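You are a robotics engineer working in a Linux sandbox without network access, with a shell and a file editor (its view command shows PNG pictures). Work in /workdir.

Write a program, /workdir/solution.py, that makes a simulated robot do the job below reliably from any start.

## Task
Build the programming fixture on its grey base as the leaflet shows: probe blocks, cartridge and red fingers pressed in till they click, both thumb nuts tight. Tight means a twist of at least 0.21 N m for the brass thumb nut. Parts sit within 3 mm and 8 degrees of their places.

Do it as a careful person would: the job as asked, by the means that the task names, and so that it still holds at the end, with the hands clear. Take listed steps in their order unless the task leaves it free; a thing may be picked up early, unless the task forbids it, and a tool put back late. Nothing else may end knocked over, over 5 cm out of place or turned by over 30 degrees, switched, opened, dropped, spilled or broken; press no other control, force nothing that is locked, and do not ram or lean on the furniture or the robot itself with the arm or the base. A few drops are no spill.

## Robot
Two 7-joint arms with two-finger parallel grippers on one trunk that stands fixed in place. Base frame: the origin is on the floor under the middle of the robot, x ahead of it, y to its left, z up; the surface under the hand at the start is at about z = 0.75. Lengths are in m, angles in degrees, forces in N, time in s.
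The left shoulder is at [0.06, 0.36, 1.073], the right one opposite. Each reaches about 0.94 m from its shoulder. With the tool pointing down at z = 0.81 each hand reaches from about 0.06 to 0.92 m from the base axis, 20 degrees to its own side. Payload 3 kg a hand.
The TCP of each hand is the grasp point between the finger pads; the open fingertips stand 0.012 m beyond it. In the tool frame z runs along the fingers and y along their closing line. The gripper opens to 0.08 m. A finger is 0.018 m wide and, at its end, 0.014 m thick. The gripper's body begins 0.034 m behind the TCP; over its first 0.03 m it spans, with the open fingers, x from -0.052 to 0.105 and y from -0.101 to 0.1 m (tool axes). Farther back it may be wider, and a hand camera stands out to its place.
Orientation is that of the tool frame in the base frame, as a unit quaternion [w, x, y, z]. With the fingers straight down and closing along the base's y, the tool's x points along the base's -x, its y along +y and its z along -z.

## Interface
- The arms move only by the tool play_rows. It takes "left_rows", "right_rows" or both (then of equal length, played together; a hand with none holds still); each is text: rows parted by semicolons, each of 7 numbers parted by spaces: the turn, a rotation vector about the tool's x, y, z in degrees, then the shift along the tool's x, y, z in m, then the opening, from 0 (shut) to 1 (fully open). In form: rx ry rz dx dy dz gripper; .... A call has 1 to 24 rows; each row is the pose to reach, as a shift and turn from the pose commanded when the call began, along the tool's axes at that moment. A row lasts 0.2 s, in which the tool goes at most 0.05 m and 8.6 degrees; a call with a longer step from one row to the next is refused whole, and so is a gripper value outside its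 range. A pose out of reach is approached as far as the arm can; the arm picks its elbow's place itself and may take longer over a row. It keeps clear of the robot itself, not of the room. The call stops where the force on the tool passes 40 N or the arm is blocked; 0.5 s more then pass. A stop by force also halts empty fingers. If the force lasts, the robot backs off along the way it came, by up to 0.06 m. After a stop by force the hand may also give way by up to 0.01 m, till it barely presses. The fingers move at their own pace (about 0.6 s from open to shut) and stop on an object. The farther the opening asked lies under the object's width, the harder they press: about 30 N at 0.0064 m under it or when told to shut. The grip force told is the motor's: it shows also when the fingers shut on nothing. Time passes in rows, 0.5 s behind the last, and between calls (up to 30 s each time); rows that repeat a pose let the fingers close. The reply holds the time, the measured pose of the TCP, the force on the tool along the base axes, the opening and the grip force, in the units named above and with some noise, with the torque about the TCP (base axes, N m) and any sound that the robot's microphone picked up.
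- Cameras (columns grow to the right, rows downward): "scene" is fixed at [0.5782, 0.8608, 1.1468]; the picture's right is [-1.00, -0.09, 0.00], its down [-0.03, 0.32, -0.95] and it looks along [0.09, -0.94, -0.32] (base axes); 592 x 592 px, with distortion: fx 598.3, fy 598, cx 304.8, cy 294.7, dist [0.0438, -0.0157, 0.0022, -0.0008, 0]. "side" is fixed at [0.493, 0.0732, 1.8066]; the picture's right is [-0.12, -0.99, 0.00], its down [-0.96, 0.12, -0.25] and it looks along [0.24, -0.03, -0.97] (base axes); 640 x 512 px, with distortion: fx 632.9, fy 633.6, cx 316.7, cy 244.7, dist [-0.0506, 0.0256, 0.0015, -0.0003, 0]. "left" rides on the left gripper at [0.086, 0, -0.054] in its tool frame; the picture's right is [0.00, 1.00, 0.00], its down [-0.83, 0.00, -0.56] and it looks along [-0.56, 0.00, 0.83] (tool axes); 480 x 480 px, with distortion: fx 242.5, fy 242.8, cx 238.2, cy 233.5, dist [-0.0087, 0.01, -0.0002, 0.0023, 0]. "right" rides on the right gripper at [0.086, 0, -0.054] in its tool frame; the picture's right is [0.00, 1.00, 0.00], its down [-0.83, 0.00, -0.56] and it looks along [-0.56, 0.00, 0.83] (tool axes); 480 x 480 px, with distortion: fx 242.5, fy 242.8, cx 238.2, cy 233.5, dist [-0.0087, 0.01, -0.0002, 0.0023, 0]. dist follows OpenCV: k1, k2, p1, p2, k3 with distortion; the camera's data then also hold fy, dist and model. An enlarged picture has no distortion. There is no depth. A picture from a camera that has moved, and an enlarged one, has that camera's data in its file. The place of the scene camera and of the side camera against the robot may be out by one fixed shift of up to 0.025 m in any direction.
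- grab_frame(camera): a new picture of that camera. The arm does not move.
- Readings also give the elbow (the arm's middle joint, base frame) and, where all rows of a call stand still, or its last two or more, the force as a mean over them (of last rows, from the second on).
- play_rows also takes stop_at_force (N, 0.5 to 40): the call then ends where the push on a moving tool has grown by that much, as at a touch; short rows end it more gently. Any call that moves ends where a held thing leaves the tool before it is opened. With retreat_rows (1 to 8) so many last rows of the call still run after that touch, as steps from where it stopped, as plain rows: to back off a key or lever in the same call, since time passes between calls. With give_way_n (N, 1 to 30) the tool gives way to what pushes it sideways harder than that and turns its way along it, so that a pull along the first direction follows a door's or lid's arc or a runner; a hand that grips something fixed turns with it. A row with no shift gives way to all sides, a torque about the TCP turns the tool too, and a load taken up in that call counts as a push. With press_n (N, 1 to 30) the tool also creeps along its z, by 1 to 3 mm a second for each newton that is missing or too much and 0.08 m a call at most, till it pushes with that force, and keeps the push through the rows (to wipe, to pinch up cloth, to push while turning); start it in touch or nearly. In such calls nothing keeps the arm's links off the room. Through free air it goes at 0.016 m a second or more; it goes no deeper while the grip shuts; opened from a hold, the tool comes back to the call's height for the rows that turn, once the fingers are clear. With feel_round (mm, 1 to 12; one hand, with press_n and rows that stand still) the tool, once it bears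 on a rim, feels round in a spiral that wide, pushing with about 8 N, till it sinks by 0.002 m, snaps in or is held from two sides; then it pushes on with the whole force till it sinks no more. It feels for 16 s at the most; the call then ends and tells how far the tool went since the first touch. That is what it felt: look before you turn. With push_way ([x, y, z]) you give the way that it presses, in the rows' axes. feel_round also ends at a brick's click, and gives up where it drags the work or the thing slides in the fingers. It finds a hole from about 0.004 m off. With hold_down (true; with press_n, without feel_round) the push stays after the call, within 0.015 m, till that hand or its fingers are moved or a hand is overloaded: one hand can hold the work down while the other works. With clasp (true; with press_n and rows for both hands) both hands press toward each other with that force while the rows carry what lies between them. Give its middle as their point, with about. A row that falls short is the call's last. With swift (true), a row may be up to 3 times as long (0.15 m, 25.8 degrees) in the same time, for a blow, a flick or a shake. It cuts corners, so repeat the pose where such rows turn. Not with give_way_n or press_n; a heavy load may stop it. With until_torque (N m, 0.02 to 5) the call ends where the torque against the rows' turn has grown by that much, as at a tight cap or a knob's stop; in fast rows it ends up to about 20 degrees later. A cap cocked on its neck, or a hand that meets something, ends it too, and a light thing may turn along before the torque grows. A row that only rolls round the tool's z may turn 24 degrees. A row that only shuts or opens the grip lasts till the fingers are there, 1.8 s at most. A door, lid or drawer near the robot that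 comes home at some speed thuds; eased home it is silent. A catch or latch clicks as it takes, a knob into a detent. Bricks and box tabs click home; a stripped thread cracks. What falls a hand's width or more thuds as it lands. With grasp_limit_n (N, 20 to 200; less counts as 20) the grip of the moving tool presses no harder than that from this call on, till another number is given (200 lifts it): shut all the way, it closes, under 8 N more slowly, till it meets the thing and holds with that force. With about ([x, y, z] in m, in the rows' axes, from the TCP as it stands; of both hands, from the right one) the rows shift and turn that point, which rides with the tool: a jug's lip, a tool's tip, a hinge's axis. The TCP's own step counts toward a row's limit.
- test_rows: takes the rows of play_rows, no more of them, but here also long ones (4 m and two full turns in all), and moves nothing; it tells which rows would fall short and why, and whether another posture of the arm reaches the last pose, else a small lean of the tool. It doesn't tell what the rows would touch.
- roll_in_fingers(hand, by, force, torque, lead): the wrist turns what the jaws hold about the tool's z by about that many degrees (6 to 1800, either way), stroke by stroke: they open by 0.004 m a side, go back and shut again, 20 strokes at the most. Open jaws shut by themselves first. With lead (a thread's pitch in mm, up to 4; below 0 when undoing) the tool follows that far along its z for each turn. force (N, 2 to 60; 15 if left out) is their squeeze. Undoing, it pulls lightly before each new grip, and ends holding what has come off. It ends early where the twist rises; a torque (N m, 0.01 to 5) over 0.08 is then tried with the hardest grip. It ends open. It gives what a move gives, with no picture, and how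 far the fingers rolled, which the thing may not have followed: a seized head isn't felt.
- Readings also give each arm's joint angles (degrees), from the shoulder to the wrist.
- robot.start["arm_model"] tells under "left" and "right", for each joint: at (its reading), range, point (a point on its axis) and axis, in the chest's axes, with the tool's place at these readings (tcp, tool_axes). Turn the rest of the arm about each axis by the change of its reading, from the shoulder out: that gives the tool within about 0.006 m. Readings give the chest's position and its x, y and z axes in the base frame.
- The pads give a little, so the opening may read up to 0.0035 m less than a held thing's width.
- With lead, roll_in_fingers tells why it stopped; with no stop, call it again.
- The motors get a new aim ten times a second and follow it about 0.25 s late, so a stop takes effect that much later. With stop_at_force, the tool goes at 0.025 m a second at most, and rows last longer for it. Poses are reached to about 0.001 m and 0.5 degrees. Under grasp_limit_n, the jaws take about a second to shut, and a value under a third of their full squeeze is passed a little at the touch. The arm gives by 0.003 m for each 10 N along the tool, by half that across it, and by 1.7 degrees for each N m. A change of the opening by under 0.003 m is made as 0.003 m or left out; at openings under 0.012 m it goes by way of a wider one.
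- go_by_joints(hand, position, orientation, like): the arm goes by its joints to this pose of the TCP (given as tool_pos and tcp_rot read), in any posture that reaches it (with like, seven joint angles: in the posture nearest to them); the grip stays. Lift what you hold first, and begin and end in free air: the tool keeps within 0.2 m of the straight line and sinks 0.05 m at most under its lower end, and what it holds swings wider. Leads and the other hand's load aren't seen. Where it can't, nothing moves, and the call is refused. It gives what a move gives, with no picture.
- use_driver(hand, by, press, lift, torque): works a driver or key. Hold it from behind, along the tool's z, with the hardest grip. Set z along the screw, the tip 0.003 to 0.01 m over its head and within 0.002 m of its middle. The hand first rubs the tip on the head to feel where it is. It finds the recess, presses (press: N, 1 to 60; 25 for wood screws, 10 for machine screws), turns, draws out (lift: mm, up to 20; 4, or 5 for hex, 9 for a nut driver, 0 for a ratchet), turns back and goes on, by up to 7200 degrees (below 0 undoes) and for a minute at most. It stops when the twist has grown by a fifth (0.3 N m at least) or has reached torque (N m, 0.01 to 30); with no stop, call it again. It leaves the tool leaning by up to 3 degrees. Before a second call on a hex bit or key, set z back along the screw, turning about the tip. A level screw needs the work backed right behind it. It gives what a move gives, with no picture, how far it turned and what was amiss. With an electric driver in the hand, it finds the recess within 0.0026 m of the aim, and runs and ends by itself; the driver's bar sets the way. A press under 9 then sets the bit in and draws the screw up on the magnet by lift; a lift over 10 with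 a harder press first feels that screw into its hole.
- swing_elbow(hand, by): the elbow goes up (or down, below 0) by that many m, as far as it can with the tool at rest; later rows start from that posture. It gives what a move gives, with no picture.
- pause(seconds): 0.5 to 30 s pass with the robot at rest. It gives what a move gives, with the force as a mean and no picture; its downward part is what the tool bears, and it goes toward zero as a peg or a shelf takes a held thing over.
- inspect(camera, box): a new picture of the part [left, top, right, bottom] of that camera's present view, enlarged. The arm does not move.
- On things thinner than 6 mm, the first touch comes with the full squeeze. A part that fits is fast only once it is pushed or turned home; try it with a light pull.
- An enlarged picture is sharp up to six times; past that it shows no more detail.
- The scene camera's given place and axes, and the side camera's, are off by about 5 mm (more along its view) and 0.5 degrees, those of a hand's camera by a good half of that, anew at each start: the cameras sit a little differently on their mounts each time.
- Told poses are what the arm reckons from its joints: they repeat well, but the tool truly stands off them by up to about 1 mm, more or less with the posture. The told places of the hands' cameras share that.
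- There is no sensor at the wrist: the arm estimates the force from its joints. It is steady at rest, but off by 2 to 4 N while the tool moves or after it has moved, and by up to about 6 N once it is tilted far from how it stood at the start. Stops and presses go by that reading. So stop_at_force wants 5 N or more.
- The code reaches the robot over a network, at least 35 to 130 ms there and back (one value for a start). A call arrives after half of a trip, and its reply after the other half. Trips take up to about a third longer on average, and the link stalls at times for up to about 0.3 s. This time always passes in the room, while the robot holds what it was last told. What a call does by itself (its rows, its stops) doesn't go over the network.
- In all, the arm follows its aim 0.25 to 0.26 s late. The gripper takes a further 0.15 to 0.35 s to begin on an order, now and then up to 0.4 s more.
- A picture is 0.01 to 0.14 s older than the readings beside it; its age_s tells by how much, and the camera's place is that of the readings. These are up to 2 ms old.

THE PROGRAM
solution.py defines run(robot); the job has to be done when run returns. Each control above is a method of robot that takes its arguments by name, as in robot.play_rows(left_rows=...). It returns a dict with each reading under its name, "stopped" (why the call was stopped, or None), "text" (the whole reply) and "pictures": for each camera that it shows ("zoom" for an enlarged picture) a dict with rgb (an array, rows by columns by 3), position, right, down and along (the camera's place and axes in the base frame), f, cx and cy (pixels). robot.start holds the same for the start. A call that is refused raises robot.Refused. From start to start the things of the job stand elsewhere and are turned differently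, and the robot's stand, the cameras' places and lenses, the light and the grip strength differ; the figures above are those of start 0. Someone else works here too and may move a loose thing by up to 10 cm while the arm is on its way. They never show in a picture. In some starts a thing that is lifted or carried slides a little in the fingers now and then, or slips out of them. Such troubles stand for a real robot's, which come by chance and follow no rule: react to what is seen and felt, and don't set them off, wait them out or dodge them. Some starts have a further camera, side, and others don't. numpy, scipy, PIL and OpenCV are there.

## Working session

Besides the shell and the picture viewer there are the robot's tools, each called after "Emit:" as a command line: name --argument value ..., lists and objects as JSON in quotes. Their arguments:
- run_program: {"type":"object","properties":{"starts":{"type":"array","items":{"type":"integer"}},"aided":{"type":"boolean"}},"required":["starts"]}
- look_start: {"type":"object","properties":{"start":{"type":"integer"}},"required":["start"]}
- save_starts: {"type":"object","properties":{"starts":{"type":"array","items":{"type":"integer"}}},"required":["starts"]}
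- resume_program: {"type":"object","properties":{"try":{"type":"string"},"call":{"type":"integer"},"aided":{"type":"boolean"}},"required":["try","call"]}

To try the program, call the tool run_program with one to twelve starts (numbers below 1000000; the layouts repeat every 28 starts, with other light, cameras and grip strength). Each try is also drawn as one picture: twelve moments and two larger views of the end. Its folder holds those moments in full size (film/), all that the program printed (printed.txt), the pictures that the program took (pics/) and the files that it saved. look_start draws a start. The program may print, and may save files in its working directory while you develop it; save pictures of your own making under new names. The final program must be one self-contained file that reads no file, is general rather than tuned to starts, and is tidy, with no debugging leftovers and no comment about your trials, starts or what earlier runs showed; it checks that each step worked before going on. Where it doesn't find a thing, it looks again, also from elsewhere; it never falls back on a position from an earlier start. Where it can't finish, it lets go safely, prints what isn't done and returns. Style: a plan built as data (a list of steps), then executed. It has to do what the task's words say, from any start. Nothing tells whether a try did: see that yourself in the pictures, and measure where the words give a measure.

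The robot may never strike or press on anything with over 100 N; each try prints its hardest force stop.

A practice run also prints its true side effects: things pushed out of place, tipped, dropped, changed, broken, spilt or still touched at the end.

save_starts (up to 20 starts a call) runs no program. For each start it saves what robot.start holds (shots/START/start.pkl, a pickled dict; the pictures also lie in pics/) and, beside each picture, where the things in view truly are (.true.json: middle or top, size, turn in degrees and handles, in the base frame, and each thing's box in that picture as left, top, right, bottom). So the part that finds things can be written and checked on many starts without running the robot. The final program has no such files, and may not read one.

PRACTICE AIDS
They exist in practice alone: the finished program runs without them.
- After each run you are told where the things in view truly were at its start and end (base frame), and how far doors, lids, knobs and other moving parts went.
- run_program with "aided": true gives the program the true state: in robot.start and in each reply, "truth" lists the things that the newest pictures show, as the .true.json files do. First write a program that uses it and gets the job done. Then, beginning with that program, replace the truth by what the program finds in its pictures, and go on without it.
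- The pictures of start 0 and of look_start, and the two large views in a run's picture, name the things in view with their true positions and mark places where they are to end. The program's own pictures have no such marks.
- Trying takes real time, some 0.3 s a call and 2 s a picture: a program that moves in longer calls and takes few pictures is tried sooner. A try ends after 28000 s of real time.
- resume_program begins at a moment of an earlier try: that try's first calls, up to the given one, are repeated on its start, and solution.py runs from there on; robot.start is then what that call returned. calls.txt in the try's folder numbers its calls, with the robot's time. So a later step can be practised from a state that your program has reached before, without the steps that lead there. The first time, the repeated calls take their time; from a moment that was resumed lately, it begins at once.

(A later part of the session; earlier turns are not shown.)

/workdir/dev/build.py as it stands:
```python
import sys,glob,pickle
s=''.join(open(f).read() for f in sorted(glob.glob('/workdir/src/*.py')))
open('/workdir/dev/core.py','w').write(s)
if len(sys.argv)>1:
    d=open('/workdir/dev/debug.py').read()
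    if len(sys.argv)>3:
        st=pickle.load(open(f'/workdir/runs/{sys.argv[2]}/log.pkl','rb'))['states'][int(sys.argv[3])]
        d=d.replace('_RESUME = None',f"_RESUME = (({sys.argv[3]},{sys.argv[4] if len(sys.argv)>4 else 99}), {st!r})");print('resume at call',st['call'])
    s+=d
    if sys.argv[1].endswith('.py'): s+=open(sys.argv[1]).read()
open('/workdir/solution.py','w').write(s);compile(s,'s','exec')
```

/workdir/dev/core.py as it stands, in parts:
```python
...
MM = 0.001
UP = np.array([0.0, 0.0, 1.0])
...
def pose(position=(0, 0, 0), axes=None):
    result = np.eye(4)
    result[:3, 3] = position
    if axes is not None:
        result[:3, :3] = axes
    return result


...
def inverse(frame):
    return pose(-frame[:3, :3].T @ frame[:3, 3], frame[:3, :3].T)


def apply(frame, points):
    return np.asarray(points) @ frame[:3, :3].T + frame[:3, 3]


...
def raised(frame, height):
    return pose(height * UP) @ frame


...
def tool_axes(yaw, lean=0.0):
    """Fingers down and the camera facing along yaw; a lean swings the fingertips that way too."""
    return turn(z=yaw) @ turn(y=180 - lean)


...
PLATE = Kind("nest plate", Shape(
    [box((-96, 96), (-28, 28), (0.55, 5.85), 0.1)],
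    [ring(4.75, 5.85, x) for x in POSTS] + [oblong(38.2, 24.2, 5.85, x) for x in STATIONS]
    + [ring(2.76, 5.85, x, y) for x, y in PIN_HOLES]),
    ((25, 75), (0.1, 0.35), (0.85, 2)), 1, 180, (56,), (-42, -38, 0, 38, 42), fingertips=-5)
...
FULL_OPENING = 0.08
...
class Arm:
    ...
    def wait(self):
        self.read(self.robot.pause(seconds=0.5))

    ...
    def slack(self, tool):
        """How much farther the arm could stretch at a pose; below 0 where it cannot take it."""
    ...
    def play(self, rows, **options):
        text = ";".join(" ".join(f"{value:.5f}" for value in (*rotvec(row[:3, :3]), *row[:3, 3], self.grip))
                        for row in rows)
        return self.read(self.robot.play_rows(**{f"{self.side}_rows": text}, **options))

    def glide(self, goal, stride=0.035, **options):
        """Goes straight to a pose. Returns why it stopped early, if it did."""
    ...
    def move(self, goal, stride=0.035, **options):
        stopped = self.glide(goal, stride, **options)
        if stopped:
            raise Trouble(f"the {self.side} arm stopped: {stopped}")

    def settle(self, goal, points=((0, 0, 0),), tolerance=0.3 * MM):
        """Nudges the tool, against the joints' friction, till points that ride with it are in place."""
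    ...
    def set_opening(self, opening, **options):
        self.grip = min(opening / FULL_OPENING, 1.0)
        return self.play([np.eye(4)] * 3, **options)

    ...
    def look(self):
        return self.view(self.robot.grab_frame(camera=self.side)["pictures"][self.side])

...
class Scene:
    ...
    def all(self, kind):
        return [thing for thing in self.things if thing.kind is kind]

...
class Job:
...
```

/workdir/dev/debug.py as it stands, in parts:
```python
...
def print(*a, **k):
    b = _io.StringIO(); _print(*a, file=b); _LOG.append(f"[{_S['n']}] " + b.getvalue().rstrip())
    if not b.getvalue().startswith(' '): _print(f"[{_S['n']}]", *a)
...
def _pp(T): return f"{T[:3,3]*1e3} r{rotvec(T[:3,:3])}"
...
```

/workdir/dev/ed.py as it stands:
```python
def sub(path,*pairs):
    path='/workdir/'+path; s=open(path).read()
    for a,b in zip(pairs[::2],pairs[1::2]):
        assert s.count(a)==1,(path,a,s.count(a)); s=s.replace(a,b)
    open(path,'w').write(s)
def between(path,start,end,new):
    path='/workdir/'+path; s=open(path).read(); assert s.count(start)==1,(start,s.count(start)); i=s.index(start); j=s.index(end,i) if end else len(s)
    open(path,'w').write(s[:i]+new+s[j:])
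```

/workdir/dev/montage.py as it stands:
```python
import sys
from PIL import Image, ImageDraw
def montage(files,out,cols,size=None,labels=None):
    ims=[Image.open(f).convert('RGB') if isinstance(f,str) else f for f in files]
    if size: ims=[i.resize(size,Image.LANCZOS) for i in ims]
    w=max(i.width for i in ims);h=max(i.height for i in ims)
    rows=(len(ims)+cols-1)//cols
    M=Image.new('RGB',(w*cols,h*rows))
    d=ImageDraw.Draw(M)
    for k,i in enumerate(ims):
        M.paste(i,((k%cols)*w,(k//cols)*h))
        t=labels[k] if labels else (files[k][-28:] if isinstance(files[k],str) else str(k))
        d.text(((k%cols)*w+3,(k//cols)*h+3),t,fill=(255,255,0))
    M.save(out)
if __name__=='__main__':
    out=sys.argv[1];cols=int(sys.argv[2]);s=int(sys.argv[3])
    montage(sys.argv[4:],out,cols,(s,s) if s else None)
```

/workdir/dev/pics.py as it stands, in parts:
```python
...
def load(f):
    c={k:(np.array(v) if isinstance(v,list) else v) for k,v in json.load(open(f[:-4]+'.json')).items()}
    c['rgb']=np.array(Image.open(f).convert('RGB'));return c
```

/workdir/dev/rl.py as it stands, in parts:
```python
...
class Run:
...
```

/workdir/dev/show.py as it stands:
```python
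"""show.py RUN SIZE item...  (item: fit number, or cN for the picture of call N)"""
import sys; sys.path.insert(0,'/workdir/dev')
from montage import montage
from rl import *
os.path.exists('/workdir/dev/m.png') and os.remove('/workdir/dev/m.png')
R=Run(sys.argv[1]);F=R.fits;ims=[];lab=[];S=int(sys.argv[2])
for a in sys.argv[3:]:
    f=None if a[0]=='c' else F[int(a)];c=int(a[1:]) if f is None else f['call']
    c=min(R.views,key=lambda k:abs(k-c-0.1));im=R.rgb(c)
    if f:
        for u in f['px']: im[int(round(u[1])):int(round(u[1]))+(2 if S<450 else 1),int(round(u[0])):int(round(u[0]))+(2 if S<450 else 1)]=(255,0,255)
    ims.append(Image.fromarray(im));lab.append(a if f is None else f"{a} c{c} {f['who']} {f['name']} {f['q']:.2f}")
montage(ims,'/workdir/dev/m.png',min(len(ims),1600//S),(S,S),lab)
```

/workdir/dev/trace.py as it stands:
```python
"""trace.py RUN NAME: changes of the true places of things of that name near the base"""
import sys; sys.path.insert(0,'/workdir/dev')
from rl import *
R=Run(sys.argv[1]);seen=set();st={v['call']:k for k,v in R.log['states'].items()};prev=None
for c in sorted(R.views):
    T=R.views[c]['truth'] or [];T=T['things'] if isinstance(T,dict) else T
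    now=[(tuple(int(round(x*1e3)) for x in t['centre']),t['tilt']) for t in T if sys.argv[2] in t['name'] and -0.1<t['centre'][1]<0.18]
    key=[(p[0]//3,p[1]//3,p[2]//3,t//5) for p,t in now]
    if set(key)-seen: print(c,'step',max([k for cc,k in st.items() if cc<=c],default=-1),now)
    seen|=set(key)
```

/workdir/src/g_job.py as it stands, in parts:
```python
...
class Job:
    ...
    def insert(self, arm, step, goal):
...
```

Emit:
resume_program --try "019_start10" --call 511 --aided true

```text
start 10: the program ran to its end; ended at 600 s after 39 calls; force stops 0; side effects: none; picture: runs/021_start10/film.png
truly, at the start (base frame, m): cream nest plate middle [0.675, 0.304, 0.769], turned -78.0 degrees; orange pressure bar middle [0.778, 0.326, 0.77], turned -78.0 degrees; short white sleeve middle [0.85, 0.421, 0.761], turned -78.0 degrees; long black sleeve middle [0.861, 0.37, 0.766], turned -78.0 degrees; short white sleeve middle [0.872, 0.32, 0.761], turned -78.0 degrees; long black sleeve middle [0.883, 0.269, 0.766], turned -78.0 degrees; steel locating pin middle [0.799, -0.201, 0.782], turned -87.0 degrees; steel locating pin middle [0.801, -0.241, 0.782], turned -87.0 degrees; steel locating pin middle [0.803, -0.281, 0.782], turned -87.0 degrees; steel locating pin middle [0.805, -0.321, 0.782], turned -87.0 degrees; brown probe block middle [0.654, -0.087, 0.762], turned -50.0 degrees; red pressure finger middle [0.807, -0.361, 0.773], turned -87.0 degrees; brass thumb nut middle [0.622, -0.173, 0.757], turned -85.0 degrees; brown probe block middle [0.713, -0.298, 0.762], turned -108.0 degrees; red pressure finger middle [0.808, -0.401, 0.773], turned -87.0 degrees; brass thumb nut middle [0.617, -0.313, 0.757], turned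 -61.0 degrees
truly, at the end (base frame, m): cream nest plate middle [0.769, 0.039, 0.797], turned -90.0 degrees; orange pressure bar middle [0.778, 0.326, 0.77], turned -78.0 degrees; short white sleeve middle [0.77, 0.122, 0.787], turned -110.0 degrees; long black sleeve middle [0.861, 0.37, 0.766], turned -78.0 degrees; short white sleeve middle [0.77, -0.042, 0.787], turned -117.0 degrees; long black sleeve middle [0.883, 0.269, 0.766], turned -78.0 degrees; steel locating pin middle [0.8, 0.024, 0.79], turned 75.0 degrees; steel locating pin middle [0.789, 0.122, 0.805], turned -171.0 degrees; steel locating pin middle [0.803, -0.281, 0.782], turned -87.0 degrees; steel locating pin middle [0.75, 0.08, 0.802], turned -75.0 degrees; brown probe block middle [0.77, 0.072, 0.793], turned -91.0 degrees; red pressure finger middle [0.807, -0.361, 0.773], turned -87.0 degrees; brass thumb nut middle [0.622, -0.173, 0.757], turned -85.0 degrees; brown probe block middle [0.77, 0.008, 0.793], turned -90.0 degrees; red pressure finger middle [0.808, -0.401, 0.773], turned -87.0 degrees; brass thumb nut middle [0.617, -0.313, 0.757], turned -61.0 degrees
0.8 20 0.18 0.3/23:-135,-79 0.1/31:-135,-77 -0.1/32:-135,-76 0.2/21:-105,-75 0.9/34:-104,-75 0.1/32:-105,-75 0.3/33:-105,-75 0.9/21:75,-171,-75 FAIL [([800, 24, 790], 180, 75), ([789, 122, 805], 90, -171), ([750, 80, 802], 0, -75)]
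```

```bash
cd /workdir; cat > dev/r_lib.py <<'EOF'
import numpy as np
from scipy.spatial.transform import Rotation as Ro
class H:
    def __init__(s,robot,S='right',g=0.0): s.robot=robot; s.S=S; s.r=robot.pause(seconds=0.5); s.g=g; s.prev=None
    @property
    def P(s): return np.array(s.r[s.S+'_tool_pos'])*1e3
    def pins(s):
        r=s.robot.grab_frame(camera=s.S); t=r['truth']; t=t['things'] if isinstance(t,dict) else t
        s.plate=[([round(c*1e3) for c in x['centre']], x['tilt'], x['foot_top_z']) for x in t if 'nest' in x['name']]
        s.p=[([round(c*1e3) for c in x['centre']], x['tilt'], round(x['yaw'])) for x in t if 'pin' in x['name'] and x['centre'][1]>-0.1]
        s.bad=any(x[1]>15 for x in s.p); key=','.join(str(x[2]) for x in s.p)+(f"T{s.plate[0][1]}" if s.plate and s.plate[0][1] else ''); out='.' if key==s.prev else f'({key})'; s.prev=key
        return out
    def go(s,d,n=1,g=None,rot=(0,0,0),**kw):
        if g is not None: s.g=g
        w,*v=s.r[s.S+'_tcp_rot']; B=Ro.from_quat([*v,w]).inv(); l=B.apply(np.array(d)*1e-3); a=B.apply(rot)
        gs=s.g if np.ndim(s.g) else [s.g]*n; n=len(gs); s.g=gs[-1]
        s.r=s.robot.play_rows(**{s.S+'_rows':';'.join('%.3f %.3f %.3f %.5f %.5f %.5f %.4f'%(*(a*(k+1)/n),*(l*(k+1)/n),gs[k]) for k in range(n))},**kw)
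EOF
cat dev/r_lib.py - > solution.py <<'EOF'
def run(robot):
    h=H(robot); out=[h.pins()]; home=h.P-(0,0,6)
    h.go(home+(0,0,0.8)-h.P,4); out+=['z%.1f'%(h.P-home)[2],h.pins()]
    for k in range(30):
        h.go((0,0,0),3,0.18); out+=['o'+h.pins()]
        if h.bad: break
        h.go((0,0,0),3,0); out+=['c'+h.pins()]
        if h.bad: break
    print(*out,h.p,h.plate,h.P-home)
EOF
```

```text
(no output)
```

Emit:
resume_program --try "019_start10" --call 511 --aided true

```text
start 10: the program ran to its end; ended at 640 s after 108 calls; force stops 0; side effects: flash pin is still touched; picture: runs/022_start10/film.png
truly, at the start (base frame, m): cream nest plate middle [0.675, 0.304, 0.769], turned -78.0 degrees; orange pressure bar middle [0.778, 0.326, 0.77], turned -78.0 degrees; short white sleeve middle [0.85, 0.421, 0.761], turned -78.0 degrees; long black sleeve middle [0.861, 0.37, 0.766], turned -78.0 degrees; short white sleeve middle [0.872, 0.32, 0.761], turned -78.0 degrees; long black sleeve middle [0.883, 0.269, 0.766], turned -78.0 degrees; steel locating pin middle [0.799, -0.201, 0.782], turned -87.0 degrees; steel locating pin middle [0.801, -0.241, 0.782], turned -87.0 degrees; steel locating pin middle [0.803, -0.281, 0.782], turned -87.0 degrees; steel locating pin middle [0.805, -0.321, 0.782], turned -87.0 degrees; brown probe block middle [0.654, -0.087, 0.762], turned -50.0 degrees; red pressure finger middle [0.807, -0.361, 0.773], turned -87.0 degrees; brass thumb nut middle [0.622, -0.173, 0.757], turned -85.0 degrees; brown probe block middle [0.713, -0.298, 0.762], turned -108.0 degrees; red pressure finger middle [0.808, -0.401, 0.773], turned -87.0 degrees; brass thumb nut middle [0.617, -0.313, 0.757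], turned -61.0 degrees
truly, at the end (base frame, m): cream nest plate middle [0.771, 0.04, 0.797], turned -90.0 degrees; orange pressure bar middle [0.778, 0.326, 0.77], turned -78.0 degrees; short white sleeve middle [0.77, 0.122, 0.787], turned -111.0 degrees; long black sleeve middle [0.861, 0.37, 0.766], turned -78.0 degrees; short white sleeve middle [0.77, -0.042, 0.787], turned -115.0 degrees; long black sleeve middle [0.883, 0.269, 0.766], turned -78.0 degrees; steel locating pin middle [0.79, 0.0, 0.802], turned -134.0 degrees; steel locating pin middle [0.772, 0.02, 0.802], turned -91.0 degrees; steel locating pin middle [0.803, -0.281, 0.782], turned -87.0 degrees; steel locating pin middle [0.75, 0.081, 0.802], turned -79.0 degrees; brown probe block middle [0.77, 0.072, 0.793], turned -91.0 degrees; red pressure finger middle [0.807, -0.361, 0.773], turned -87.0 degrees; brass thumb nut middle [0.622, -0.173, 0.757], turned -85.0 degrees; brown probe block middle [0.77, 0.008, 0.793], turned -90.0 degrees; red pressure finger middle [0.808, -0.401, 0.773], turned -87.0 degrees; brass thumb nut middle [0.617, -0.313, 0.757], turned -61.0 degrees
(-136,-80) z0.2 (-135,-80) o. c. o. c. o. c. o. c. o. c. o. c. o. c. o. c. o. c. o. c. o. c. o. c. o. c. o. c. o. c. o. c. o. c. o. c. o. c. o. c. o. c. o. c. o. c. o. c. o. c. o. c(-134,-91,-79) [([790, 0, 802], 0, -134), ([772, 20, 802], 90, -91), ([750, 81, 802], 2, -79)] [([771, 40, 797], 0, [0.794, 0.8])] [ 0.   0.5 -0.1]
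```

```bash
cd /workdir; ls runs/022_start10/pics | head -5; ls runs/022_start10/pics | tail -4; cat runs/022_start10/printed.txt | cut -c1-200; cat runs/021_start10/printed.txt | cut -c1-300; python3 - <<'EOF'
import sys,glob; sys.path.insert(0,'dev')
from montage import montage
from PIL import Image
f=sorted(glob.glob('runs/022_start10/pics/*.png'))
f=[x for x in f if 'right' in x]
s=[f[1],f[-2],f[-1]]
montage([Image.open(x) for x in s],'dev/m.png',3,(480,480),[x[-14:] for x in s])
EOF
```

```text
559_zoom.json
559_zoom.png
561_right.json
561_right.png
563_right.json
667_right.json
667_right.png
669_right.json
669_right.png
(-136,-80) z0.2 (-135,-80) o. c. o. c. o. c. o. c. o. c. o. c. o. c. o. c. o. c. o. c. o. c. o. c. o. c. o. c. o. c. o. c. o. c. o. c. o. c. o. c. o. c. o. c. o. c. o. c. o. c. o. c(-134,-91,-79) [([7
0.8 20 0.18 0.3/23:-135,-79 0.1/31:-135,-77 -0.1/32:-135,-76 0.2/21:-105,-75 0.9/34:-104,-75 0.1/32:-105,-75 0.3/33:-105,-75 0.9/21:75,-171,-75 FAIL [([800, 24, 790], 180, 75), ([789, 122, 805], 90, -171), ([750, 80, 802], 0, -75)]
```

View /workdir/dev/m.png

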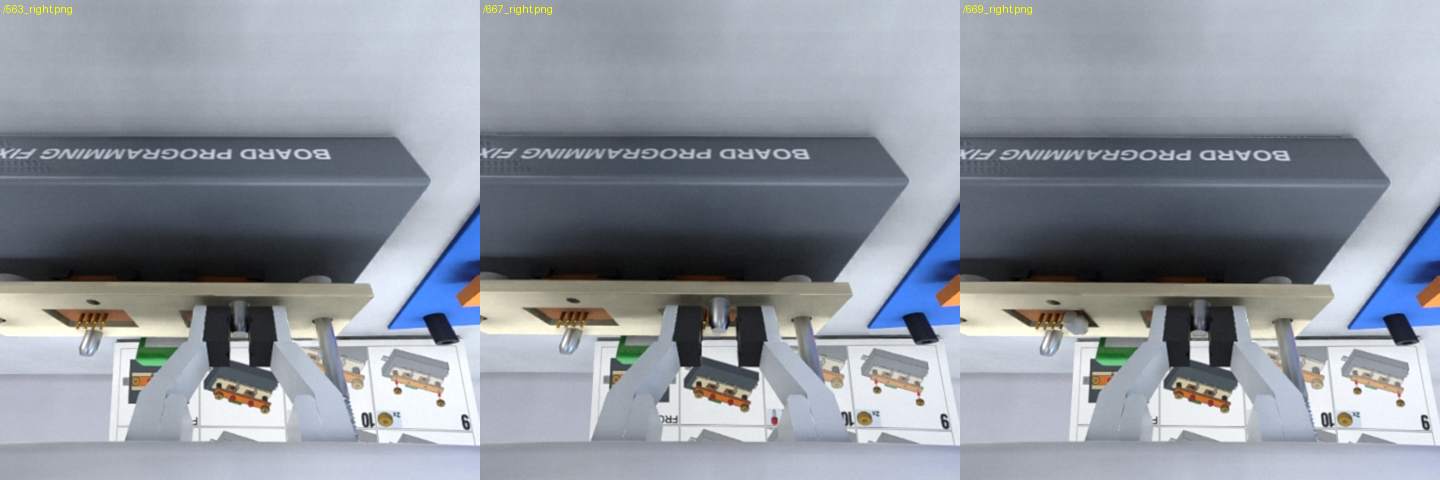

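```bash
cd /workdir; for r in 010_start0 011_start0 012_start{0,1,2,3,4,5} 014_start0 017_start{1,2,3,4,5,7,8,9}; do echo == $r $(grep -c "step 10 " runs/$r/log.txt); python3 dev/trace.py $r pin 2>/dev/null| cut -c1-170 | awk '/\), ([2-9][0-9]|1[0-9][0-9])\)/ && !f {print p1; print; f=1} {p2=p1;p1=$0}'; done
```

```text
== 010_start0 1
469 step 9 [((749, 82, 800), 8), ((789, 64, 806), 8), ((789, 0, 806), 8), ((750, 18, 822), 0)]
485 step 10 [((639, 36, 755), 90), ((789, 63, 806), 7), ((746, 20, 802), 98), ((742, 11, 802), 82)]
== 011_start0 0
== 012_start0 1
== 012_start1 0
== 012_start2 0
== 012_start3 0
== 012_start4 0
== 012_start5 0
== 014_start0 0
== 017_start1 0
565 step 9 [((789, 63, 802), 0), ((789, -1, 802), 0), ((749, 17, 802), 0), ((749, 81, 802), 0)]
569 step 9 [((790, 63, 802), 0), ((792, 10, 805), 90), ((748, 14, 806), 28), ((636, 73, 755), 90)]
== 017_start2 1
461 step 8 [((789, -1, 802), 0), ((789, 64, 802), 0), ((749, 80, 823), 0)]
465 step 8 [((795, -42, 805), 90), ((792, 60, 806), 34), ((749, 81, 802), 2)]
== 017_start3 0
590 step 9 [((749, 16, 805), 1), ((789, -2, 802), 0), ((789, 62, 802), 0), ((749, 80, 802), 0)]
601 step 9 [((749, 16, 804), 4), ((882, -27, 755), 90), ((790, 63, 802), 0), ((763, 86, 802), 93)]
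== 017_start4 1
556 step 8 [((789, 63, 804), 5), ((789, -1, 804), 5), ((750, 81, 801), 2)]
560 step 9 [((794, 80, 805), 90), ((801, 22, 790), 179), ((751, 81, 802), 0)]
== 017_start5 1
770 step 9 [((790, 62, 802), 0), ((790, -2, 802), 0), ((751, 80, 802), 0)]
811 step 9 [((749, 16, 802), 2), ((765, 80, 802), 73), ((789, -2, 802), 0), ((802, 51, 785), 90)]
== 017_start7 0
449 step 7 [((790, -1, 802), 0), ((790, 63, 802), 0)]
453 step 8 [((789, -1, 802), 0), ((775, 59, 802), 93)]
== 017_start8 1
677 step 9 [((750, 80, 802), 0), ((789, 62, 802), 0), ((789, -2, 802), 0), ((750, 16, 805), 1)]
685 step 9 [((765, 81, 802), 93), ((786, 81, 805), 90), ((785, 12, 805), 90), ((750, 16, 805), 2)]
== 017_start9 1
561 step 7 [((790, 63, 802), 1), ((790, -1, 802), 0)]
565 step 8 [((789, -4, 785), 90), ((790, -1, 802), 0)]
```

```bash
cd /workdir; cat dev/r_lib.py - > solution.py <<'EOF'
def run(robot):
    h=H(robot); out=[h.pins()]; home=h.P-(0,0,6)
    for k in range(24):
        h.go(home+(0,0,-0.8)-h.P,4); out+=['z%.1f'%(h.P-home)[2]+h.pins()]
        if h.bad: break
        h.go((0,0,5),1); out+=['u'+h.pins()]
        if h.bad: break
    print(*out,h.p,h.plate,h.P-home)
EOF
```

```text
(no output)
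```

Emit:
resume_program --try "019_start10" --call 511 --aided true

```text
start 10: the program ran to its end; ended at 575 s after 34 calls; force stops 0; side effects: flash pin is still touched; picture: runs/023_start10/film.png
truly, at the start (base frame, m): cream nest plate middle [0.675, 0.304, 0.769], turned -78.0 degrees; orange pressure bar middle [0.778, 0.326, 0.77], turned -78.0 degrees; short white sleeve middle [0.85, 0.421, 0.761], turned -78.0 degrees; long black sleeve middle [0.861, 0.37, 0.766], turned -78.0 degrees; short white sleeve middle [0.872, 0.32, 0.761], turned -78.0 degrees; long black sleeve middle [0.883, 0.269, 0.766], turned -78.0 degrees; steel locating pin middle [0.799, -0.201, 0.782], turned -87.0 degrees; steel locating pin middle [0.801, -0.241, 0.782], turned -87.0 degrees; steel locating pin middle [0.803, -0.281, 0.782], turned -87.0 degrees; steel locating pin middle [0.805, -0.321, 0.782], turned -87.0 degrees; brown probe block middle [0.654, -0.087, 0.762], turned -50.0 degrees; red pressure finger middle [0.807, -0.361, 0.773], turned -87.0 degrees; brass thumb nut middle [0.622, -0.173, 0.757], turned -85.0 degrees; brown probe block middle [0.713, -0.298, 0.762], turned -108.0 degrees; red pressure finger middle [0.808, -0.401, 0.773], turned -87.0 degrees; brass thumb nut middle [0.617, -0.313, 0.757], turned -61.0 degrees
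truly, at the end (base frame, m): cream nest plate middle [0.77, 0.04, 0.797], turned -90.0 degrees; orange pressure bar middle [0.778, 0.326, 0.77], turned -78.0 degrees; short white sleeve middle [0.77, 0.122, 0.787], turned -109.0 degrees; long black sleeve middle [0.861, 0.37, 0.766], turned -78.0 degrees; short white sleeve middle [0.769, -0.042, 0.787], turned -116.0 degrees; long black sleeve middle [0.883, 0.269, 0.766], turned -78.0 degrees; steel locating pin middle [0.836, -0.034, 0.785], turned -58.0 degrees; steel locating pin middle [0.803, -0.281, 0.782], turned -87.0 degrees; steel locating pin middle [0.751, 0.081, 0.807], turned -80.0 degrees; brown probe block middle [0.77, 0.072, 0.793], turned -91.0 degrees; red pressure finger middle [0.807, -0.361, 0.773], turned -87.0 degrees; brass thumb nut middle [0.622, -0.173, 0.757], turned -85.0 degrees; brown probe block middle [0.77, 0.008, 0.793], turned -90.0 degrees; red pressure finger middle [0.808, -0.401, 0.773], turned -87.0 degrees; brass thumb nut middle [0.617, -0.313, 0.757], turned -61.0 degrees; green firmware cartridge middle [0.818, 0.04, 0.795], turned -91.0 degrees
(-136,-80) z-0.3(-135,-80) u. z0.1. u. z-0.5. u. z0.4. u. z0.1. u. z-0.3. u. z-0.3. u. z-0.2. u(122,-80) [([833, -30, 785], 90, 122), ([751, 81, 807], 1, -80)] [([770, 40, 797], 0, [0.794, 0.8])] [0.  0.  4.4]
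```

```bash
cd /workdir; python3 - <<'EOF'
import sys; sys.path.insert(0,'dev')
from rl import *
for s in (10,12,13,14,15,16,17,18,19):
    R=Run(f'019_start{s}'); out=[]
    for c in sorted({f['call'] for f in R.fits if f['who']=='tipped'}):
        def pins(c):
            T=R.views[c]['truth'];T=T['things'] if isinstance(T,dict) else T
            return [t for t in T if 'pin' in t['name'] and t['centre'][1]>-0.1]
        h=[t for t in pins(c) if 0.806<t['centre'][2]<0.811 and t['tilt']<15]
        n=min(k for k in R.views if k>c)
        bad=sum(t['tilt']>15 for t in pins(n))-sum(t['tilt']>15 for t in pins(c))
        out.append(f"{[(round(t['centre'][0]*1e3),round(t['centre'][1]*1e3),t['tilt']) for t in h]}{'X%d'%bad if bad>0 else ''}")
    print(s,*out)
EOF
grep " X " runs/018_start8/log.txt | cut -c1-250 | head -16; python3 -c "import mujoco" 2>&1 | tail -1
```

```text
10 [(789, 63, 1)] [(790, -1, 2)] [(751, 81, 0)]X3 [(751, 82, 1)]
12 [(790, 64, 1)] [(790, -1, 1)] [(750, 81, 0)] [(750, 17, 0)]X4
13 [(790, 63, 0)] [(790, -1, 1)] [(750, 80, 0)] [(751, 16, 1)]
14 [(789, 63, 1)] [(789, -2, 1)] [(749, 81, 0)]X2 [(751, 81, 1)]
15 [(790, 63, 1)] [(791, -1, 2)] [(750, 81, 0)] [(750, 16, 0)]
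16 [(790, 63, 1)] [(790, -1, 1)] [(750, 81, 0)] [(750, 17, 1)]
17 [(790, 63, 1)] [(790, 0, 1)] [(750, 82, 1)] [(750, 17, 1)]X4
18 [(791, 63, 1)] [(791, -1, 0)] [(751, 81, 1)]X2 [(750, 82, 0)]
19 [(789, 63, 1)] [(791, -2, 2)] [(751, 80, 0)]X3 [(749, 80, 1)]
[646]   X 0 0 [0.55 0.06 6.27] [(0, 0), (0, 0), (0, 0), (6, 0)] [-0.05 -0.15  3.67] [(0, 0), (0, 0), (0, 0), (3, 0)] [(0, 0), (0, 0), (0, 0), (12, 0)]
[669]   X 0 0 [0.28 0.11 5.6 ] [(0, 0), (0, 0), (0, 0), (6, 0)] [0.38 0.11 3.1 ] [(0, 0), (0, 0), (0, 0), (3, 0)] [(0, 0), (0, 0), (0, 0), (12, 0)]
[688]   X 0.5 0 [-0.07 -0.16  5.89] [(0, 0), (0, 0), (0, 0), (6, 0)] [-0.07 -0.26  2.69] [(0, 0), (0, 0), (0, 0), (3, 0)] [(0, 0), (0, 0), (0, 0), (12, 0)]
[711]   X -0.5 0 [-0.47  0.19  5.77] [(0, 0), (0, 0), (0, 0), (6, 0)] [-0.17  0.19  3.67] [(0, 0), (0, 0), (0, 0), (3, 0)] [(0, 0), (0, 0), (0, 0), (12, 0)]
[734]   X 0 0.5 [0.13 0.86 6.45] [(0, 0), (0, 0), (0, 0), (6, 0)] [0.12 0.87 2.65] [(0, 0), (0, 0), (0, 0), (3, 0)] [(0, 0), (0, 0), (0, 0), (12, 0)]
[754]   X 0 -0.5 [-0.25 -0.72  5.95] [(0, 0), (0, 0), (0, 0), (6, 0)] [-0.05 -0.32  3.45] [(0, 0), (0, 0), (0, 0), (3, 0)] [(0, 0), (0, 0), (0, 0), (12, 0)]
[772]   X 0 0 [0.13 0.05 5.63] [(0, 0), (0, 0), (0, 0), (5, 0)] [0.23 0.25 3.23] [(0, 0), (0, 0), (0, 0), (3, 0)] [(0, 0), (0, 0), (0, 0), (12, 0)]
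[790]   X 0.9 0 [ 0.76 -0.11  5.83] [(0, 0), (0, 0), (0, 0), (6, 0)] [0.68 0.1  3.33] [(0, 0), (0, 0), (0, 0), (3, 0)] [(0, 0), (0, 0), (0, 0), (12, 0)]
[808]   X -0.9 0 [-0.67  0.01  6.61] [(0, 0), (0, 0), (0, 0), (6, 0)] [-0.57  0.12  2.91] [(0, 0), (0, 0), (0, 0), (3, 0)] [(0, 0), (0, 0), (0, 0), (12, 0)]
[827]   X 0 0.9 [-0.02  1.25  6.61] [(-2, 9), (4, 9), (4, 9), (6, 0)] [-0.52  1.04  3.21] [(4, 128), (2, 13), (0, 9), (3, 0)] [(0, 90), (-18, 90), (3, 90), (12, 1)]
[847]   X 0 -0.9 [ 0.46 -1.12  5.87] [(0, 90), (-18, 90), (3, 90), (6, 0)] [ 0.66 -1.13  3.27] [(0, 90), (-18, 90), (3, 90), (3, 0)] [(0, 90), (-18, 90), (3, 90), (12, 0)]
[867]   X 1.6 0 [ 1.59 -0.06  6.76] [(0, 90), (-18, 90), (-2, 80), (6, 0)] [1.95 0.24 6.46] [(0, 90), (-18, 90), (-47, 90), (6, 0)] [(0, 90), (-18, 90), (-47, 90), (11, 0)]
[888]   X -1.6 0 [-0.69 -0.05  5.95] [(0, 90), (-18, 90), (-47, 90), (6, 0)] [-0.89  0.24  3.25] [(0, 90), (-18, 90), (-47, 90), (3, 0)] [(0, 90), (-18, 90), (-47, 90), (12, 0)]
[904]   X 0 1.6 [0.15 1.54 6.26] [(0, 90), (-18, 90), (-47, 90), (6, 0)] [0.48 1.73 5.96] [(0, 90), (-18, 90), (-47, 90), (6, 0)] [(0, 90), (-18, 90), (-47, 90), (11, 0)]
[920]   X 0 -1.6 [-0.31 -1.54  6.85] [(0, 90), (-18, 90), (-47, 90), (6, 0)] [-0.51 -0.74  5.85] [(0, 90), (-18, 90), (-47, 90), (6, 1)] [(0, 90), (-18, 90), (-47, 90), (14, 1)]
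```

```bash
cd /workdir
cat > dev/x_hold.py <<'EOF'

def _pins(arm):
    arm.look(); t = _S['truth']; t = t['things'] if isinstance(t, dict) else t
    p = [x for x in t if 'pin' in x['name'] and x['centre'][1] > -0.1]
    return ','.join(str(round(x['yaw'])) for x in p) + ''.join(f"T{x['tilt']}" for x in t if 'nest' in x['name'] and x['tilt']), any(x['tilt'] > 15 for x in p)
def _hold(self):
    arm = self.arms['left']; plate = self.scene.all(PLATE)[0].frame
    axes = tool_axes(90, -66); point = plate[:3, 3] + MM * np.array((0, 91, 6))
    tool = pose(point - axes @ (-9 * MM, 0, 12 * MM), axes); arm.grip = 0.014 / FULL_OPENING
    print('slack', arm.slack(tool))
    arm.move(pose((0, 0.06, 0.12)) @ tool); print(arm.joints, _pp(arm.tool), _pp(pose((0, 0.06, 0.12)) @ tool))
    arm.move(pose((0, 0.02, 0.015)) @ tool, 0.015); arm.settle(raised(tool, 3 * MM), tolerance=0.6 * MM)
    r = arm.play([np.eye(4)] * 8, press_n=6, push_way=(-UP @ arm.tool[:3, :3]).tolist(), hold_down=True)
    print('held', (arm.tool - tool)[:3, 3] / MM, arm.force, arm.joints)
def _drop(self, arm, step, goal):
    _hold(self); out = [_pins(arm)[0]]; self.robot.grab_frame(camera='scene')
    home = goal @ inverse(arm.held)
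    for k in range(20):
        arm.move(raised(home, 3 * MM), MM); arm.set_opening(0.0146); p, bad = _pins(arm); out.append(p)
        if bad: break
        arm.move(home, MM); arm.set_opening(0)
    self.arms['left'].wait(); print(*out, bad, self.arms['left'].force)
    raise SystemExit
Job.drop = _drop
_run0 = run
def run(robot):
    try: _run0(robot)
    except SystemExit: pass
EOF
python3 dev/build.py dev/x_hold.py 019_start12 9 9
```

```text
resume at call 578
```

Emit:
resume_program --try "019_start12" --call 578 --aided true

```text
start 12: the program ran to its end; ended at 720 s after 76 calls; force stops 1, the hardest at 41 N; side effects: flash nest is still touched; picture: runs/024_start12/film.png
truly, at the start (base frame, m): cream nest plate middle [0.642, 0.371, 0.769], turned -94.0 degrees; orange pressure bar middle [0.747, 0.364, 0.77], turned -94.0 degrees; short white sleeve middle [0.842, 0.437, 0.761], turned -94.0 degrees; long black sleeve middle [0.839, 0.385, 0.766], turned -94.0 degrees; short white sleeve middle [0.836, 0.333, 0.761], turned -94.0 degrees; long black sleeve middle [0.832, 0.281, 0.766], turned -94.0 degrees; steel locating pin middle [0.825, -0.179, 0.782], turned -86.0 degrees; steel locating pin middle [0.828, -0.219, 0.782], turned -86.0 degrees; steel locating pin middle [0.83, -0.259, 0.782], turned -86.0 degrees; steel locating pin middle [0.833, -0.298, 0.782], turned -86.0 degrees; brown probe block middle [0.725, -0.147, 0.762], turned -75.0 degrees; red pressure finger middle [0.836, -0.338, 0.773], turned -86.0 degrees; brass thumb nut middle [0.677, -0.141, 0.757], turned -84.0 degrees; brown probe block middle [0.747, -0.287, 0.762], turned -94.0 degrees; red pressure finger middle [0.839, -0.378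, 0.773], turned -86.0 degrees; brass thumb nut middle [0.588, -0.137, 0.757], turned -114.0 degrees
truly, at the end (base frame, m): cream nest plate middle [0.769, 0.04, 0.797], turned -90.0 degrees; orange pressure bar middle [0.748, 0.364, 0.77], turned -94.0 degrees; short white sleeve middle [0.769, -0.042, 0.787], turned -103.0 degrees; long black sleeve middle [0.84, 0.385, 0.766], turned -94.0 degrees; short white sleeve middle [0.769, 0.122, 0.787], turned -111.0 degrees; long black sleeve middle [0.833, 0.281, 0.766], turned -94.0 degrees; steel locating pin middle [0.669, 0.043, 0.755], turned -113.0 degrees; steel locating pin middle [0.789, 0.064, 0.802], turned -75.0 degrees; steel locating pin middle [0.954, 0.103, 0.755], turned 20.0 degrees; steel locating pin middle [0.749, 0.017, 0.802], turned -140.0 degrees; brown probe block middle [0.77, 0.072, 0.793], turned -90.0 degrees; red pressure finger middle [0.836, -0.338, 0.773], turned -86.0 degrees; brass thumb nut middle [0.677, -0.141, 0.757], turned -84.0 degrees; brown probe block middle [0.77, 0.008, 0.793], turned -91.0 degrees; red pressure finger middle [0.839, -0.378, 0.773], turned -86.0 degrees; brass thumb nut middle [0.588, -0.137, 0.757], turned -114.0 degrees
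[613] slack 0.07513049246021553
[614] [-32.1  55.5  44.8  84.8  36.4  57.8  66.2] [770.28 199.76 933.09] r[ 86.85 -86.54  56.28] [769.04 198.85 932.48] r[ 86.56 -86.56  56.21]
[618] held [0.87 0.23 0.29] [2.6 0.4 6. ] [-23.   69.   41.8  77.9  36.4  50.6  60.4]
[654] -106,-76,-147,-126 -106,-76,-147,-126 -107,-76,-147,-126 -107,-76,-147,-132 -106,-72,-45,-131 -106,-72,-45,-132 -106,-72,-45,-132 -113,-75,20,-140 True [2.5 0.4 5.3]
real 548
```

```bash
cd /workdir
python3 - <<'EOF'
import sys; sys.path.insert(0,'/workdir/dev')
from ed import *
between('dev/x_hold.py',"    for k in range(20):","    self.arms['left'].wait()","""    last = out[0]
    for k in range(40):
        arm.glide(raised(arm.tool, home[2, 3] - arm.tool[2, 3] - 3 * MM), 0.6 * MM, stop_at_force=5); z = (arm.tool - home)[2, 3] / MM; f = arm.force[2]
        arm.set_opening(0.0146); p, bad = _pins(arm); out.append(f"{z:.1f}/{f:.0f}" + ('' if p == last else ':' + p)); last = p
        if bad: break
        arm.move(home, MM); arm.set_opening(0); arm.move(raised(arm.tool, 5 * MM), MM)
""")
EOF
python3 dev/build.py dev/x_hold.py 019_start12 9 9
```

```text
resume at call 578
```

Emit:
resume_program --try "019_start12" --call 578 --aided true

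```text
start 12: the program ran to its end; ended at 698 s after 54 calls; force stops 0; side effects: flash nest is still touched; picture: runs/025_start12/film.png
truly, at the start (base frame, m): cream nest plate middle [0.642, 0.371, 0.769], turned -94.0 degrees; orange pressure bar middle [0.747, 0.364, 0.77], turned -94.0 degrees; short white sleeve middle [0.842, 0.437, 0.761], turned -94.0 degrees; long black sleeve middle [0.839, 0.385, 0.766], turned -94.0 degrees; short white sleeve middle [0.836, 0.333, 0.761], turned -94.0 degrees; long black sleeve middle [0.832, 0.281, 0.766], turned -94.0 degrees; steel locating pin middle [0.825, -0.179, 0.782], turned -86.0 degrees; steel locating pin middle [0.828, -0.219, 0.782], turned -86.0 degrees; steel locating pin middle [0.83, -0.259, 0.782], turned -86.0 degrees; steel locating pin middle [0.833, -0.298, 0.782], turned -86.0 degrees; brown probe block middle [0.725, -0.147, 0.762], turned -75.0 degrees; red pressure finger middle [0.836, -0.338, 0.773], turned -86.0 degrees; brass thumb nut middle [0.677, -0.141, 0.757], turned -84.0 degrees; brown probe block middle [0.747, -0.287, 0.762], turned -94.0 degrees; red pressure finger middle [0.839, -0.378, 0.773], turned -86.0 degrees; brass thumb nut middle [0.588, -0.137, 0.757], turned -114.0 degrees
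truly, at the end (base frame, m): cream nest plate middle [0.769, 0.041, 0.797], turned -90.0 degrees; orange pressure bar middle [0.748, 0.364, 0.77], turned -94.0 degrees; short white sleeve middle [0.769, -0.042, 0.787], turned -102.0 degrees; long black sleeve middle [0.84, 0.385, 0.766], turned -94.0 degrees; short white sleeve middle [0.77, 0.122, 0.787], turned -111.0 degrees; long black sleeve middle [0.833, 0.281, 0.766], turned -94.0 degrees; steel locating pin middle [0.761, 0.112, 0.805], turned -91.0 degrees; steel locating pin middle [0.792, 0.049, 0.805], turned 14.0 degrees; steel locating pin middle [0.791, 0.019, 0.805], turned -180.0 degrees; steel locating pin middle [0.749, 0.018, 0.802], turned -128.0 degrees; brown probe block middle [0.77, 0.072, 0.793], turned -90.0 degrees; red pressure finger middle [0.836, -0.338, 0.773], turned -86.0 degrees; brass thumb nut middle [0.677, -0.141, 0.757], turned -84.0 degrees; brown probe block middle [0.77, 0.008, 0.793], turned -91.0 degrees; red pressure finger middle [0.839, -0.378, 0.773], turned -86.0 degrees; brass thumb nut middle [0.588, -0.137, 0.757], turned -114.0 degrees
[614] slack 0.07537169010237188
[615] [-31.3  55.   43.6  84.6  37.6  58.4  65.7] [769.58 200.36 932.38] r[ 86.83 -86.53  55.98] [768.79 198.72 932.48] r[ 86.56 -86.56  56.21]
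[620] held [1.53 0.85 0.19] [3.2 1.6 5.6] [-23.2  69.2  42.1  77.9  36.1  50.6  60.4]
[632] -107,-75,-147,-129 0.6/1:-105,-75,-145,-129 0.2/1:-91,14,-180,-128 True [2.8 1.7 5.5]
real 97
```

```bash
cd /workdir
cat dev/r_lib.py - > solution.py <<'EOF'
def run(robot):
    h=H(robot,g=0.0); out=[h.pins()]
    home=np.array([741,35,814.2]); h.go((home-h.P)*(1,1,0),6); h.go(home+(0,0,4)-h.P,8)
    for k in range(30):
        h.go(home+(0,0,-1.5)-h.P,5); out+=[h.pins()]
        if h.bad: break
        if k<15: h.go((0,0,15),1)
        else: h.go((-16,0,0),2); h.go((0,0,6),2)
        out+=['u'+h.pins()]
        if h.bad: break
        h.go(home+(0,0,4)-h.P,2)
    print(k,*out,h.p,h.plate,h.P-home)
EOF
```

```text
(no output)
```

Emit:
resume_program --try "019_start12" --call 578 --aided true

```text
start 12: the program ran to its end; ended at 765 s after 169 calls; force stops 0; side effects: none; picture: runs/026_start12/film.png
truly, at the start (base frame, m): cream nest plate middle [0.642, 0.371, 0.769], turned -94.0 degrees; orange pressure bar middle [0.747, 0.364, 0.77], turned -94.0 degrees; short white sleeve middle [0.842, 0.437, 0.761], turned -94.0 degrees; long black sleeve middle [0.839, 0.385, 0.766], turned -94.0 degrees; short white sleeve middle [0.836, 0.333, 0.761], turned -94.0 degrees; long black sleeve middle [0.832, 0.281, 0.766], turned -94.0 degrees; steel locating pin middle [0.825, -0.179, 0.782], turned -86.0 degrees; steel locating pin middle [0.828, -0.219, 0.782], turned -86.0 degrees; steel locating pin middle [0.83, -0.259, 0.782], turned -86.0 degrees; steel locating pin middle [0.833, -0.298, 0.782], turned -86.0 degrees; brown probe block middle [0.725, -0.147, 0.762], turned -75.0 degrees; red pressure finger middle [0.836,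 -0.338, 0.773], turned -86.0 degrees; brass thumb nut middle [0.677, -0.141, 0.757], turned -84.0 degrees; brown probe block middle [0.747, -0.287, 0.762], turned -94.0 degrees; red pressure finger middle [0.839, -0.378, 0.773], turned -86.0 degrees; brass thumb nut middle [0.588, -0.137, 0.757], turned -114.0 degrees
truly, at the end (base frame, m): cream nest plate middle [0.77, 0.04, 0.797], turned -90.0 degrees; orange pressure bar middle [0.748, 0.364, 0.77], turned -94.0 degrees; short white sleeve middle [0.77, -0.042, 0.787], turned -103.0 degrees; long black sleeve middle [0.84, 0.385, 0.766], turned -94.0 degrees; short white sleeve middle [0.769, 0.122, 0.787], turned -112.0 degrees; long black sleeve middle [0.833, 0.281, 0.766], turned -94.0 degrees; steel locating pin middle [0.75, 0.082, 0.802], turned -107.0 degrees; steel locating pin middle [0.79, 0.064, 0.802], turned -76.0 degrees; steel locating pin middle [0.79, -0.001, 0.802], turned -147.0 degrees; steel locating pin middle [0.833, -0.298, 0.782], turned -86.0 degrees; brown probe block middle [0.77, 0.072, 0.793], turned -90.0 degrees; red pressure finger middle [0.836, -0.338, 0.773], turned -86.0 degrees; brass thumb nut middle [0.677, -0.141, 0.757], turned -84.0 degrees; brown probe block middle [0.77, 0.008, 0.793], turned -91.0 degrees; red pressure finger middle [0.839, -0.378, 0.773], turned -86.0 degrees; brass thumb nut middle [0.588, -0.137, 0.757], turned -114.0 degrees
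29 (-107,-76,-147) . u. . u. . u. . u. . u. . u. . u. . u. . u. . u. . u. . u. . u. . u. . u. . u. . u. . u. . u. . u. . u. . u. . u. . u. . u. . u. . u. . u. . u. . u. [([750, 82, 802], 0, -107), ([790, 64, 802], 0, -76), ([790, -1, 802], 0, -147)] [([770, 40, 797], 0, [0.794, 0.8])] [-0.6 -0.6  4.3]
```

```bash
cd /workdir; sed -i 's/\[741,35,814.2\]/[752,35,813.7]/; s/(-16,0,0),2/(-26,0,0),2/' solution.py
```

```text
(no output)
```

Emit:
resume_program --try "019_start12" --call 578 --aided true

```text
start 12: the program ran to its end; ended at 658 s after 26 calls; force stops 0; side effects: flash nest is still touched; picture: runs/027_start12/film.png
truly, at the start (base frame, m): cream nest plate middle [0.642, 0.371, 0.769], turned -94.0 degrees; orange pressure bar middle [0.747, 0.364, 0.77], turned -94.0 degrees; short white sleeve middle [0.842, 0.437, 0.761], turned -94.0 degrees; long black sleeve middle [0.839, 0.385, 0.766], turned -94.0 degrees; short white sleeve middle [0.836, 0.333, 0.761], turned -94.0 degrees; long black sleeve middle [0.832, 0.281, 0.766], turned -94.0 degrees; steel locating pin middle [0.825, -0.179, 0.782], turned -86.0 degrees; steel locating pin middle [0.828, -0.219, 0.782], turned -86.0 degrees; steel locating pin middle [0.83, -0.259, 0.782], turned -86.0 degrees; steel locating pin middle [0.833, -0.298, 0.782], turned -86.0 degrees; brown probe block middle [0.725, -0.147, 0.762], turned -75.0 degrees; red pressure finger middle [0.836, -0.338, 0.773], turned -86.0 degrees; brass thumb nut middle [0.677, -0.141, 0.757], turned -84.0 degrees; brown probe block middle [0.747, -0.287, 0.762], turned -94.0 degrees; red pressure finger middle [0.839, -0.378, 0.773], turned -86.0 degrees; brass thumb nut middle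 [0.588, -0.137, 0.757], turned -114.0 degrees
truly, at the end (base frame, m): cream nest plate middle [0.77, 0.039, 0.798], turned -90.0 degrees; orange pressure bar middle [0.748, 0.364, 0.77], turned -94.0 degrees; short white sleeve middle [0.77, -0.042, 0.787], turned -102.0 degrees; long black sleeve middle [0.84, 0.385, 0.766], turned -94.0 degrees; short white sleeve middle [0.771, 0.122, 0.787], turned -112.0 degrees; long black sleeve middle [0.833, 0.281, 0.766], turned -94.0 degrees; steel locating pin middle [0.747, 0.093, 0.804], turned -144.0 degrees; steel locating pin middle [0.779, 0.037, 0.806], turned 129.0 degrees; steel locating pin middle [0.79, -0.002, 0.805], turned -134.0 degrees; steel locating pin middle [0.833, -0.298, 0.782], turned -86.0 degrees; brown probe block middle [0.77, 0.072, 0.793], turned -89.0 degrees; red pressure finger middle [0.836, -0.338, 0.773], turned -86.0 degrees; brass thumb nut middle [0.677, -0.141, 0.757], turned -84.0 degrees; brown probe block middle [0.77, 0.008, 0.793], turned -91.0 degrees; red pressure finger middle [0.839, -0.378, 0.773], turned -86.0 degrees; brass thumb nut middle [0.588, -0.137, 0.757], turned -114.0 degrees
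4 (-107,-76,-147) (-107,-76,-147T5) u(-107,-77,-147) (-107,-77,-147T6) u(-107,-77,-148) (-107,-77,-147T6) u(-107,-77,-147) (-107,-77,-147T4) u(-107,-77,-147) (63,132,-134T6) [([748, 91, 804], 101, 63), ([781, 36, 807], 85, 132), ([790, -2, 806], 2, -134)] [([770, 39, 798], 6, [0.792, 0.804])] [ 0.4  0.1 -1.2]
```

```bash
cd /workdir
grep -h -o "heard[^']*" runs/01[79]_*/log.txt runs/02[45]*/log.txt runs/018*/log.txt | sort | uniq -c; python3 - <<'EOF'
import json,glob
for t in json.load(open(glob.glob('shots/0/pics/*side.true.json')[0]))['things']: print({k:v for k,v in t.items() if k not in('box','yaw','tilt')}) if any(w in t['name'] for w in('leaf','rest','rack','base','stand')) else 0
EOF
python3 dev/show.py 019_start15 500 c539 c582 c1000
```

```text
     32 heard: pop
     69 heard: snap
      1 heard: thud
```

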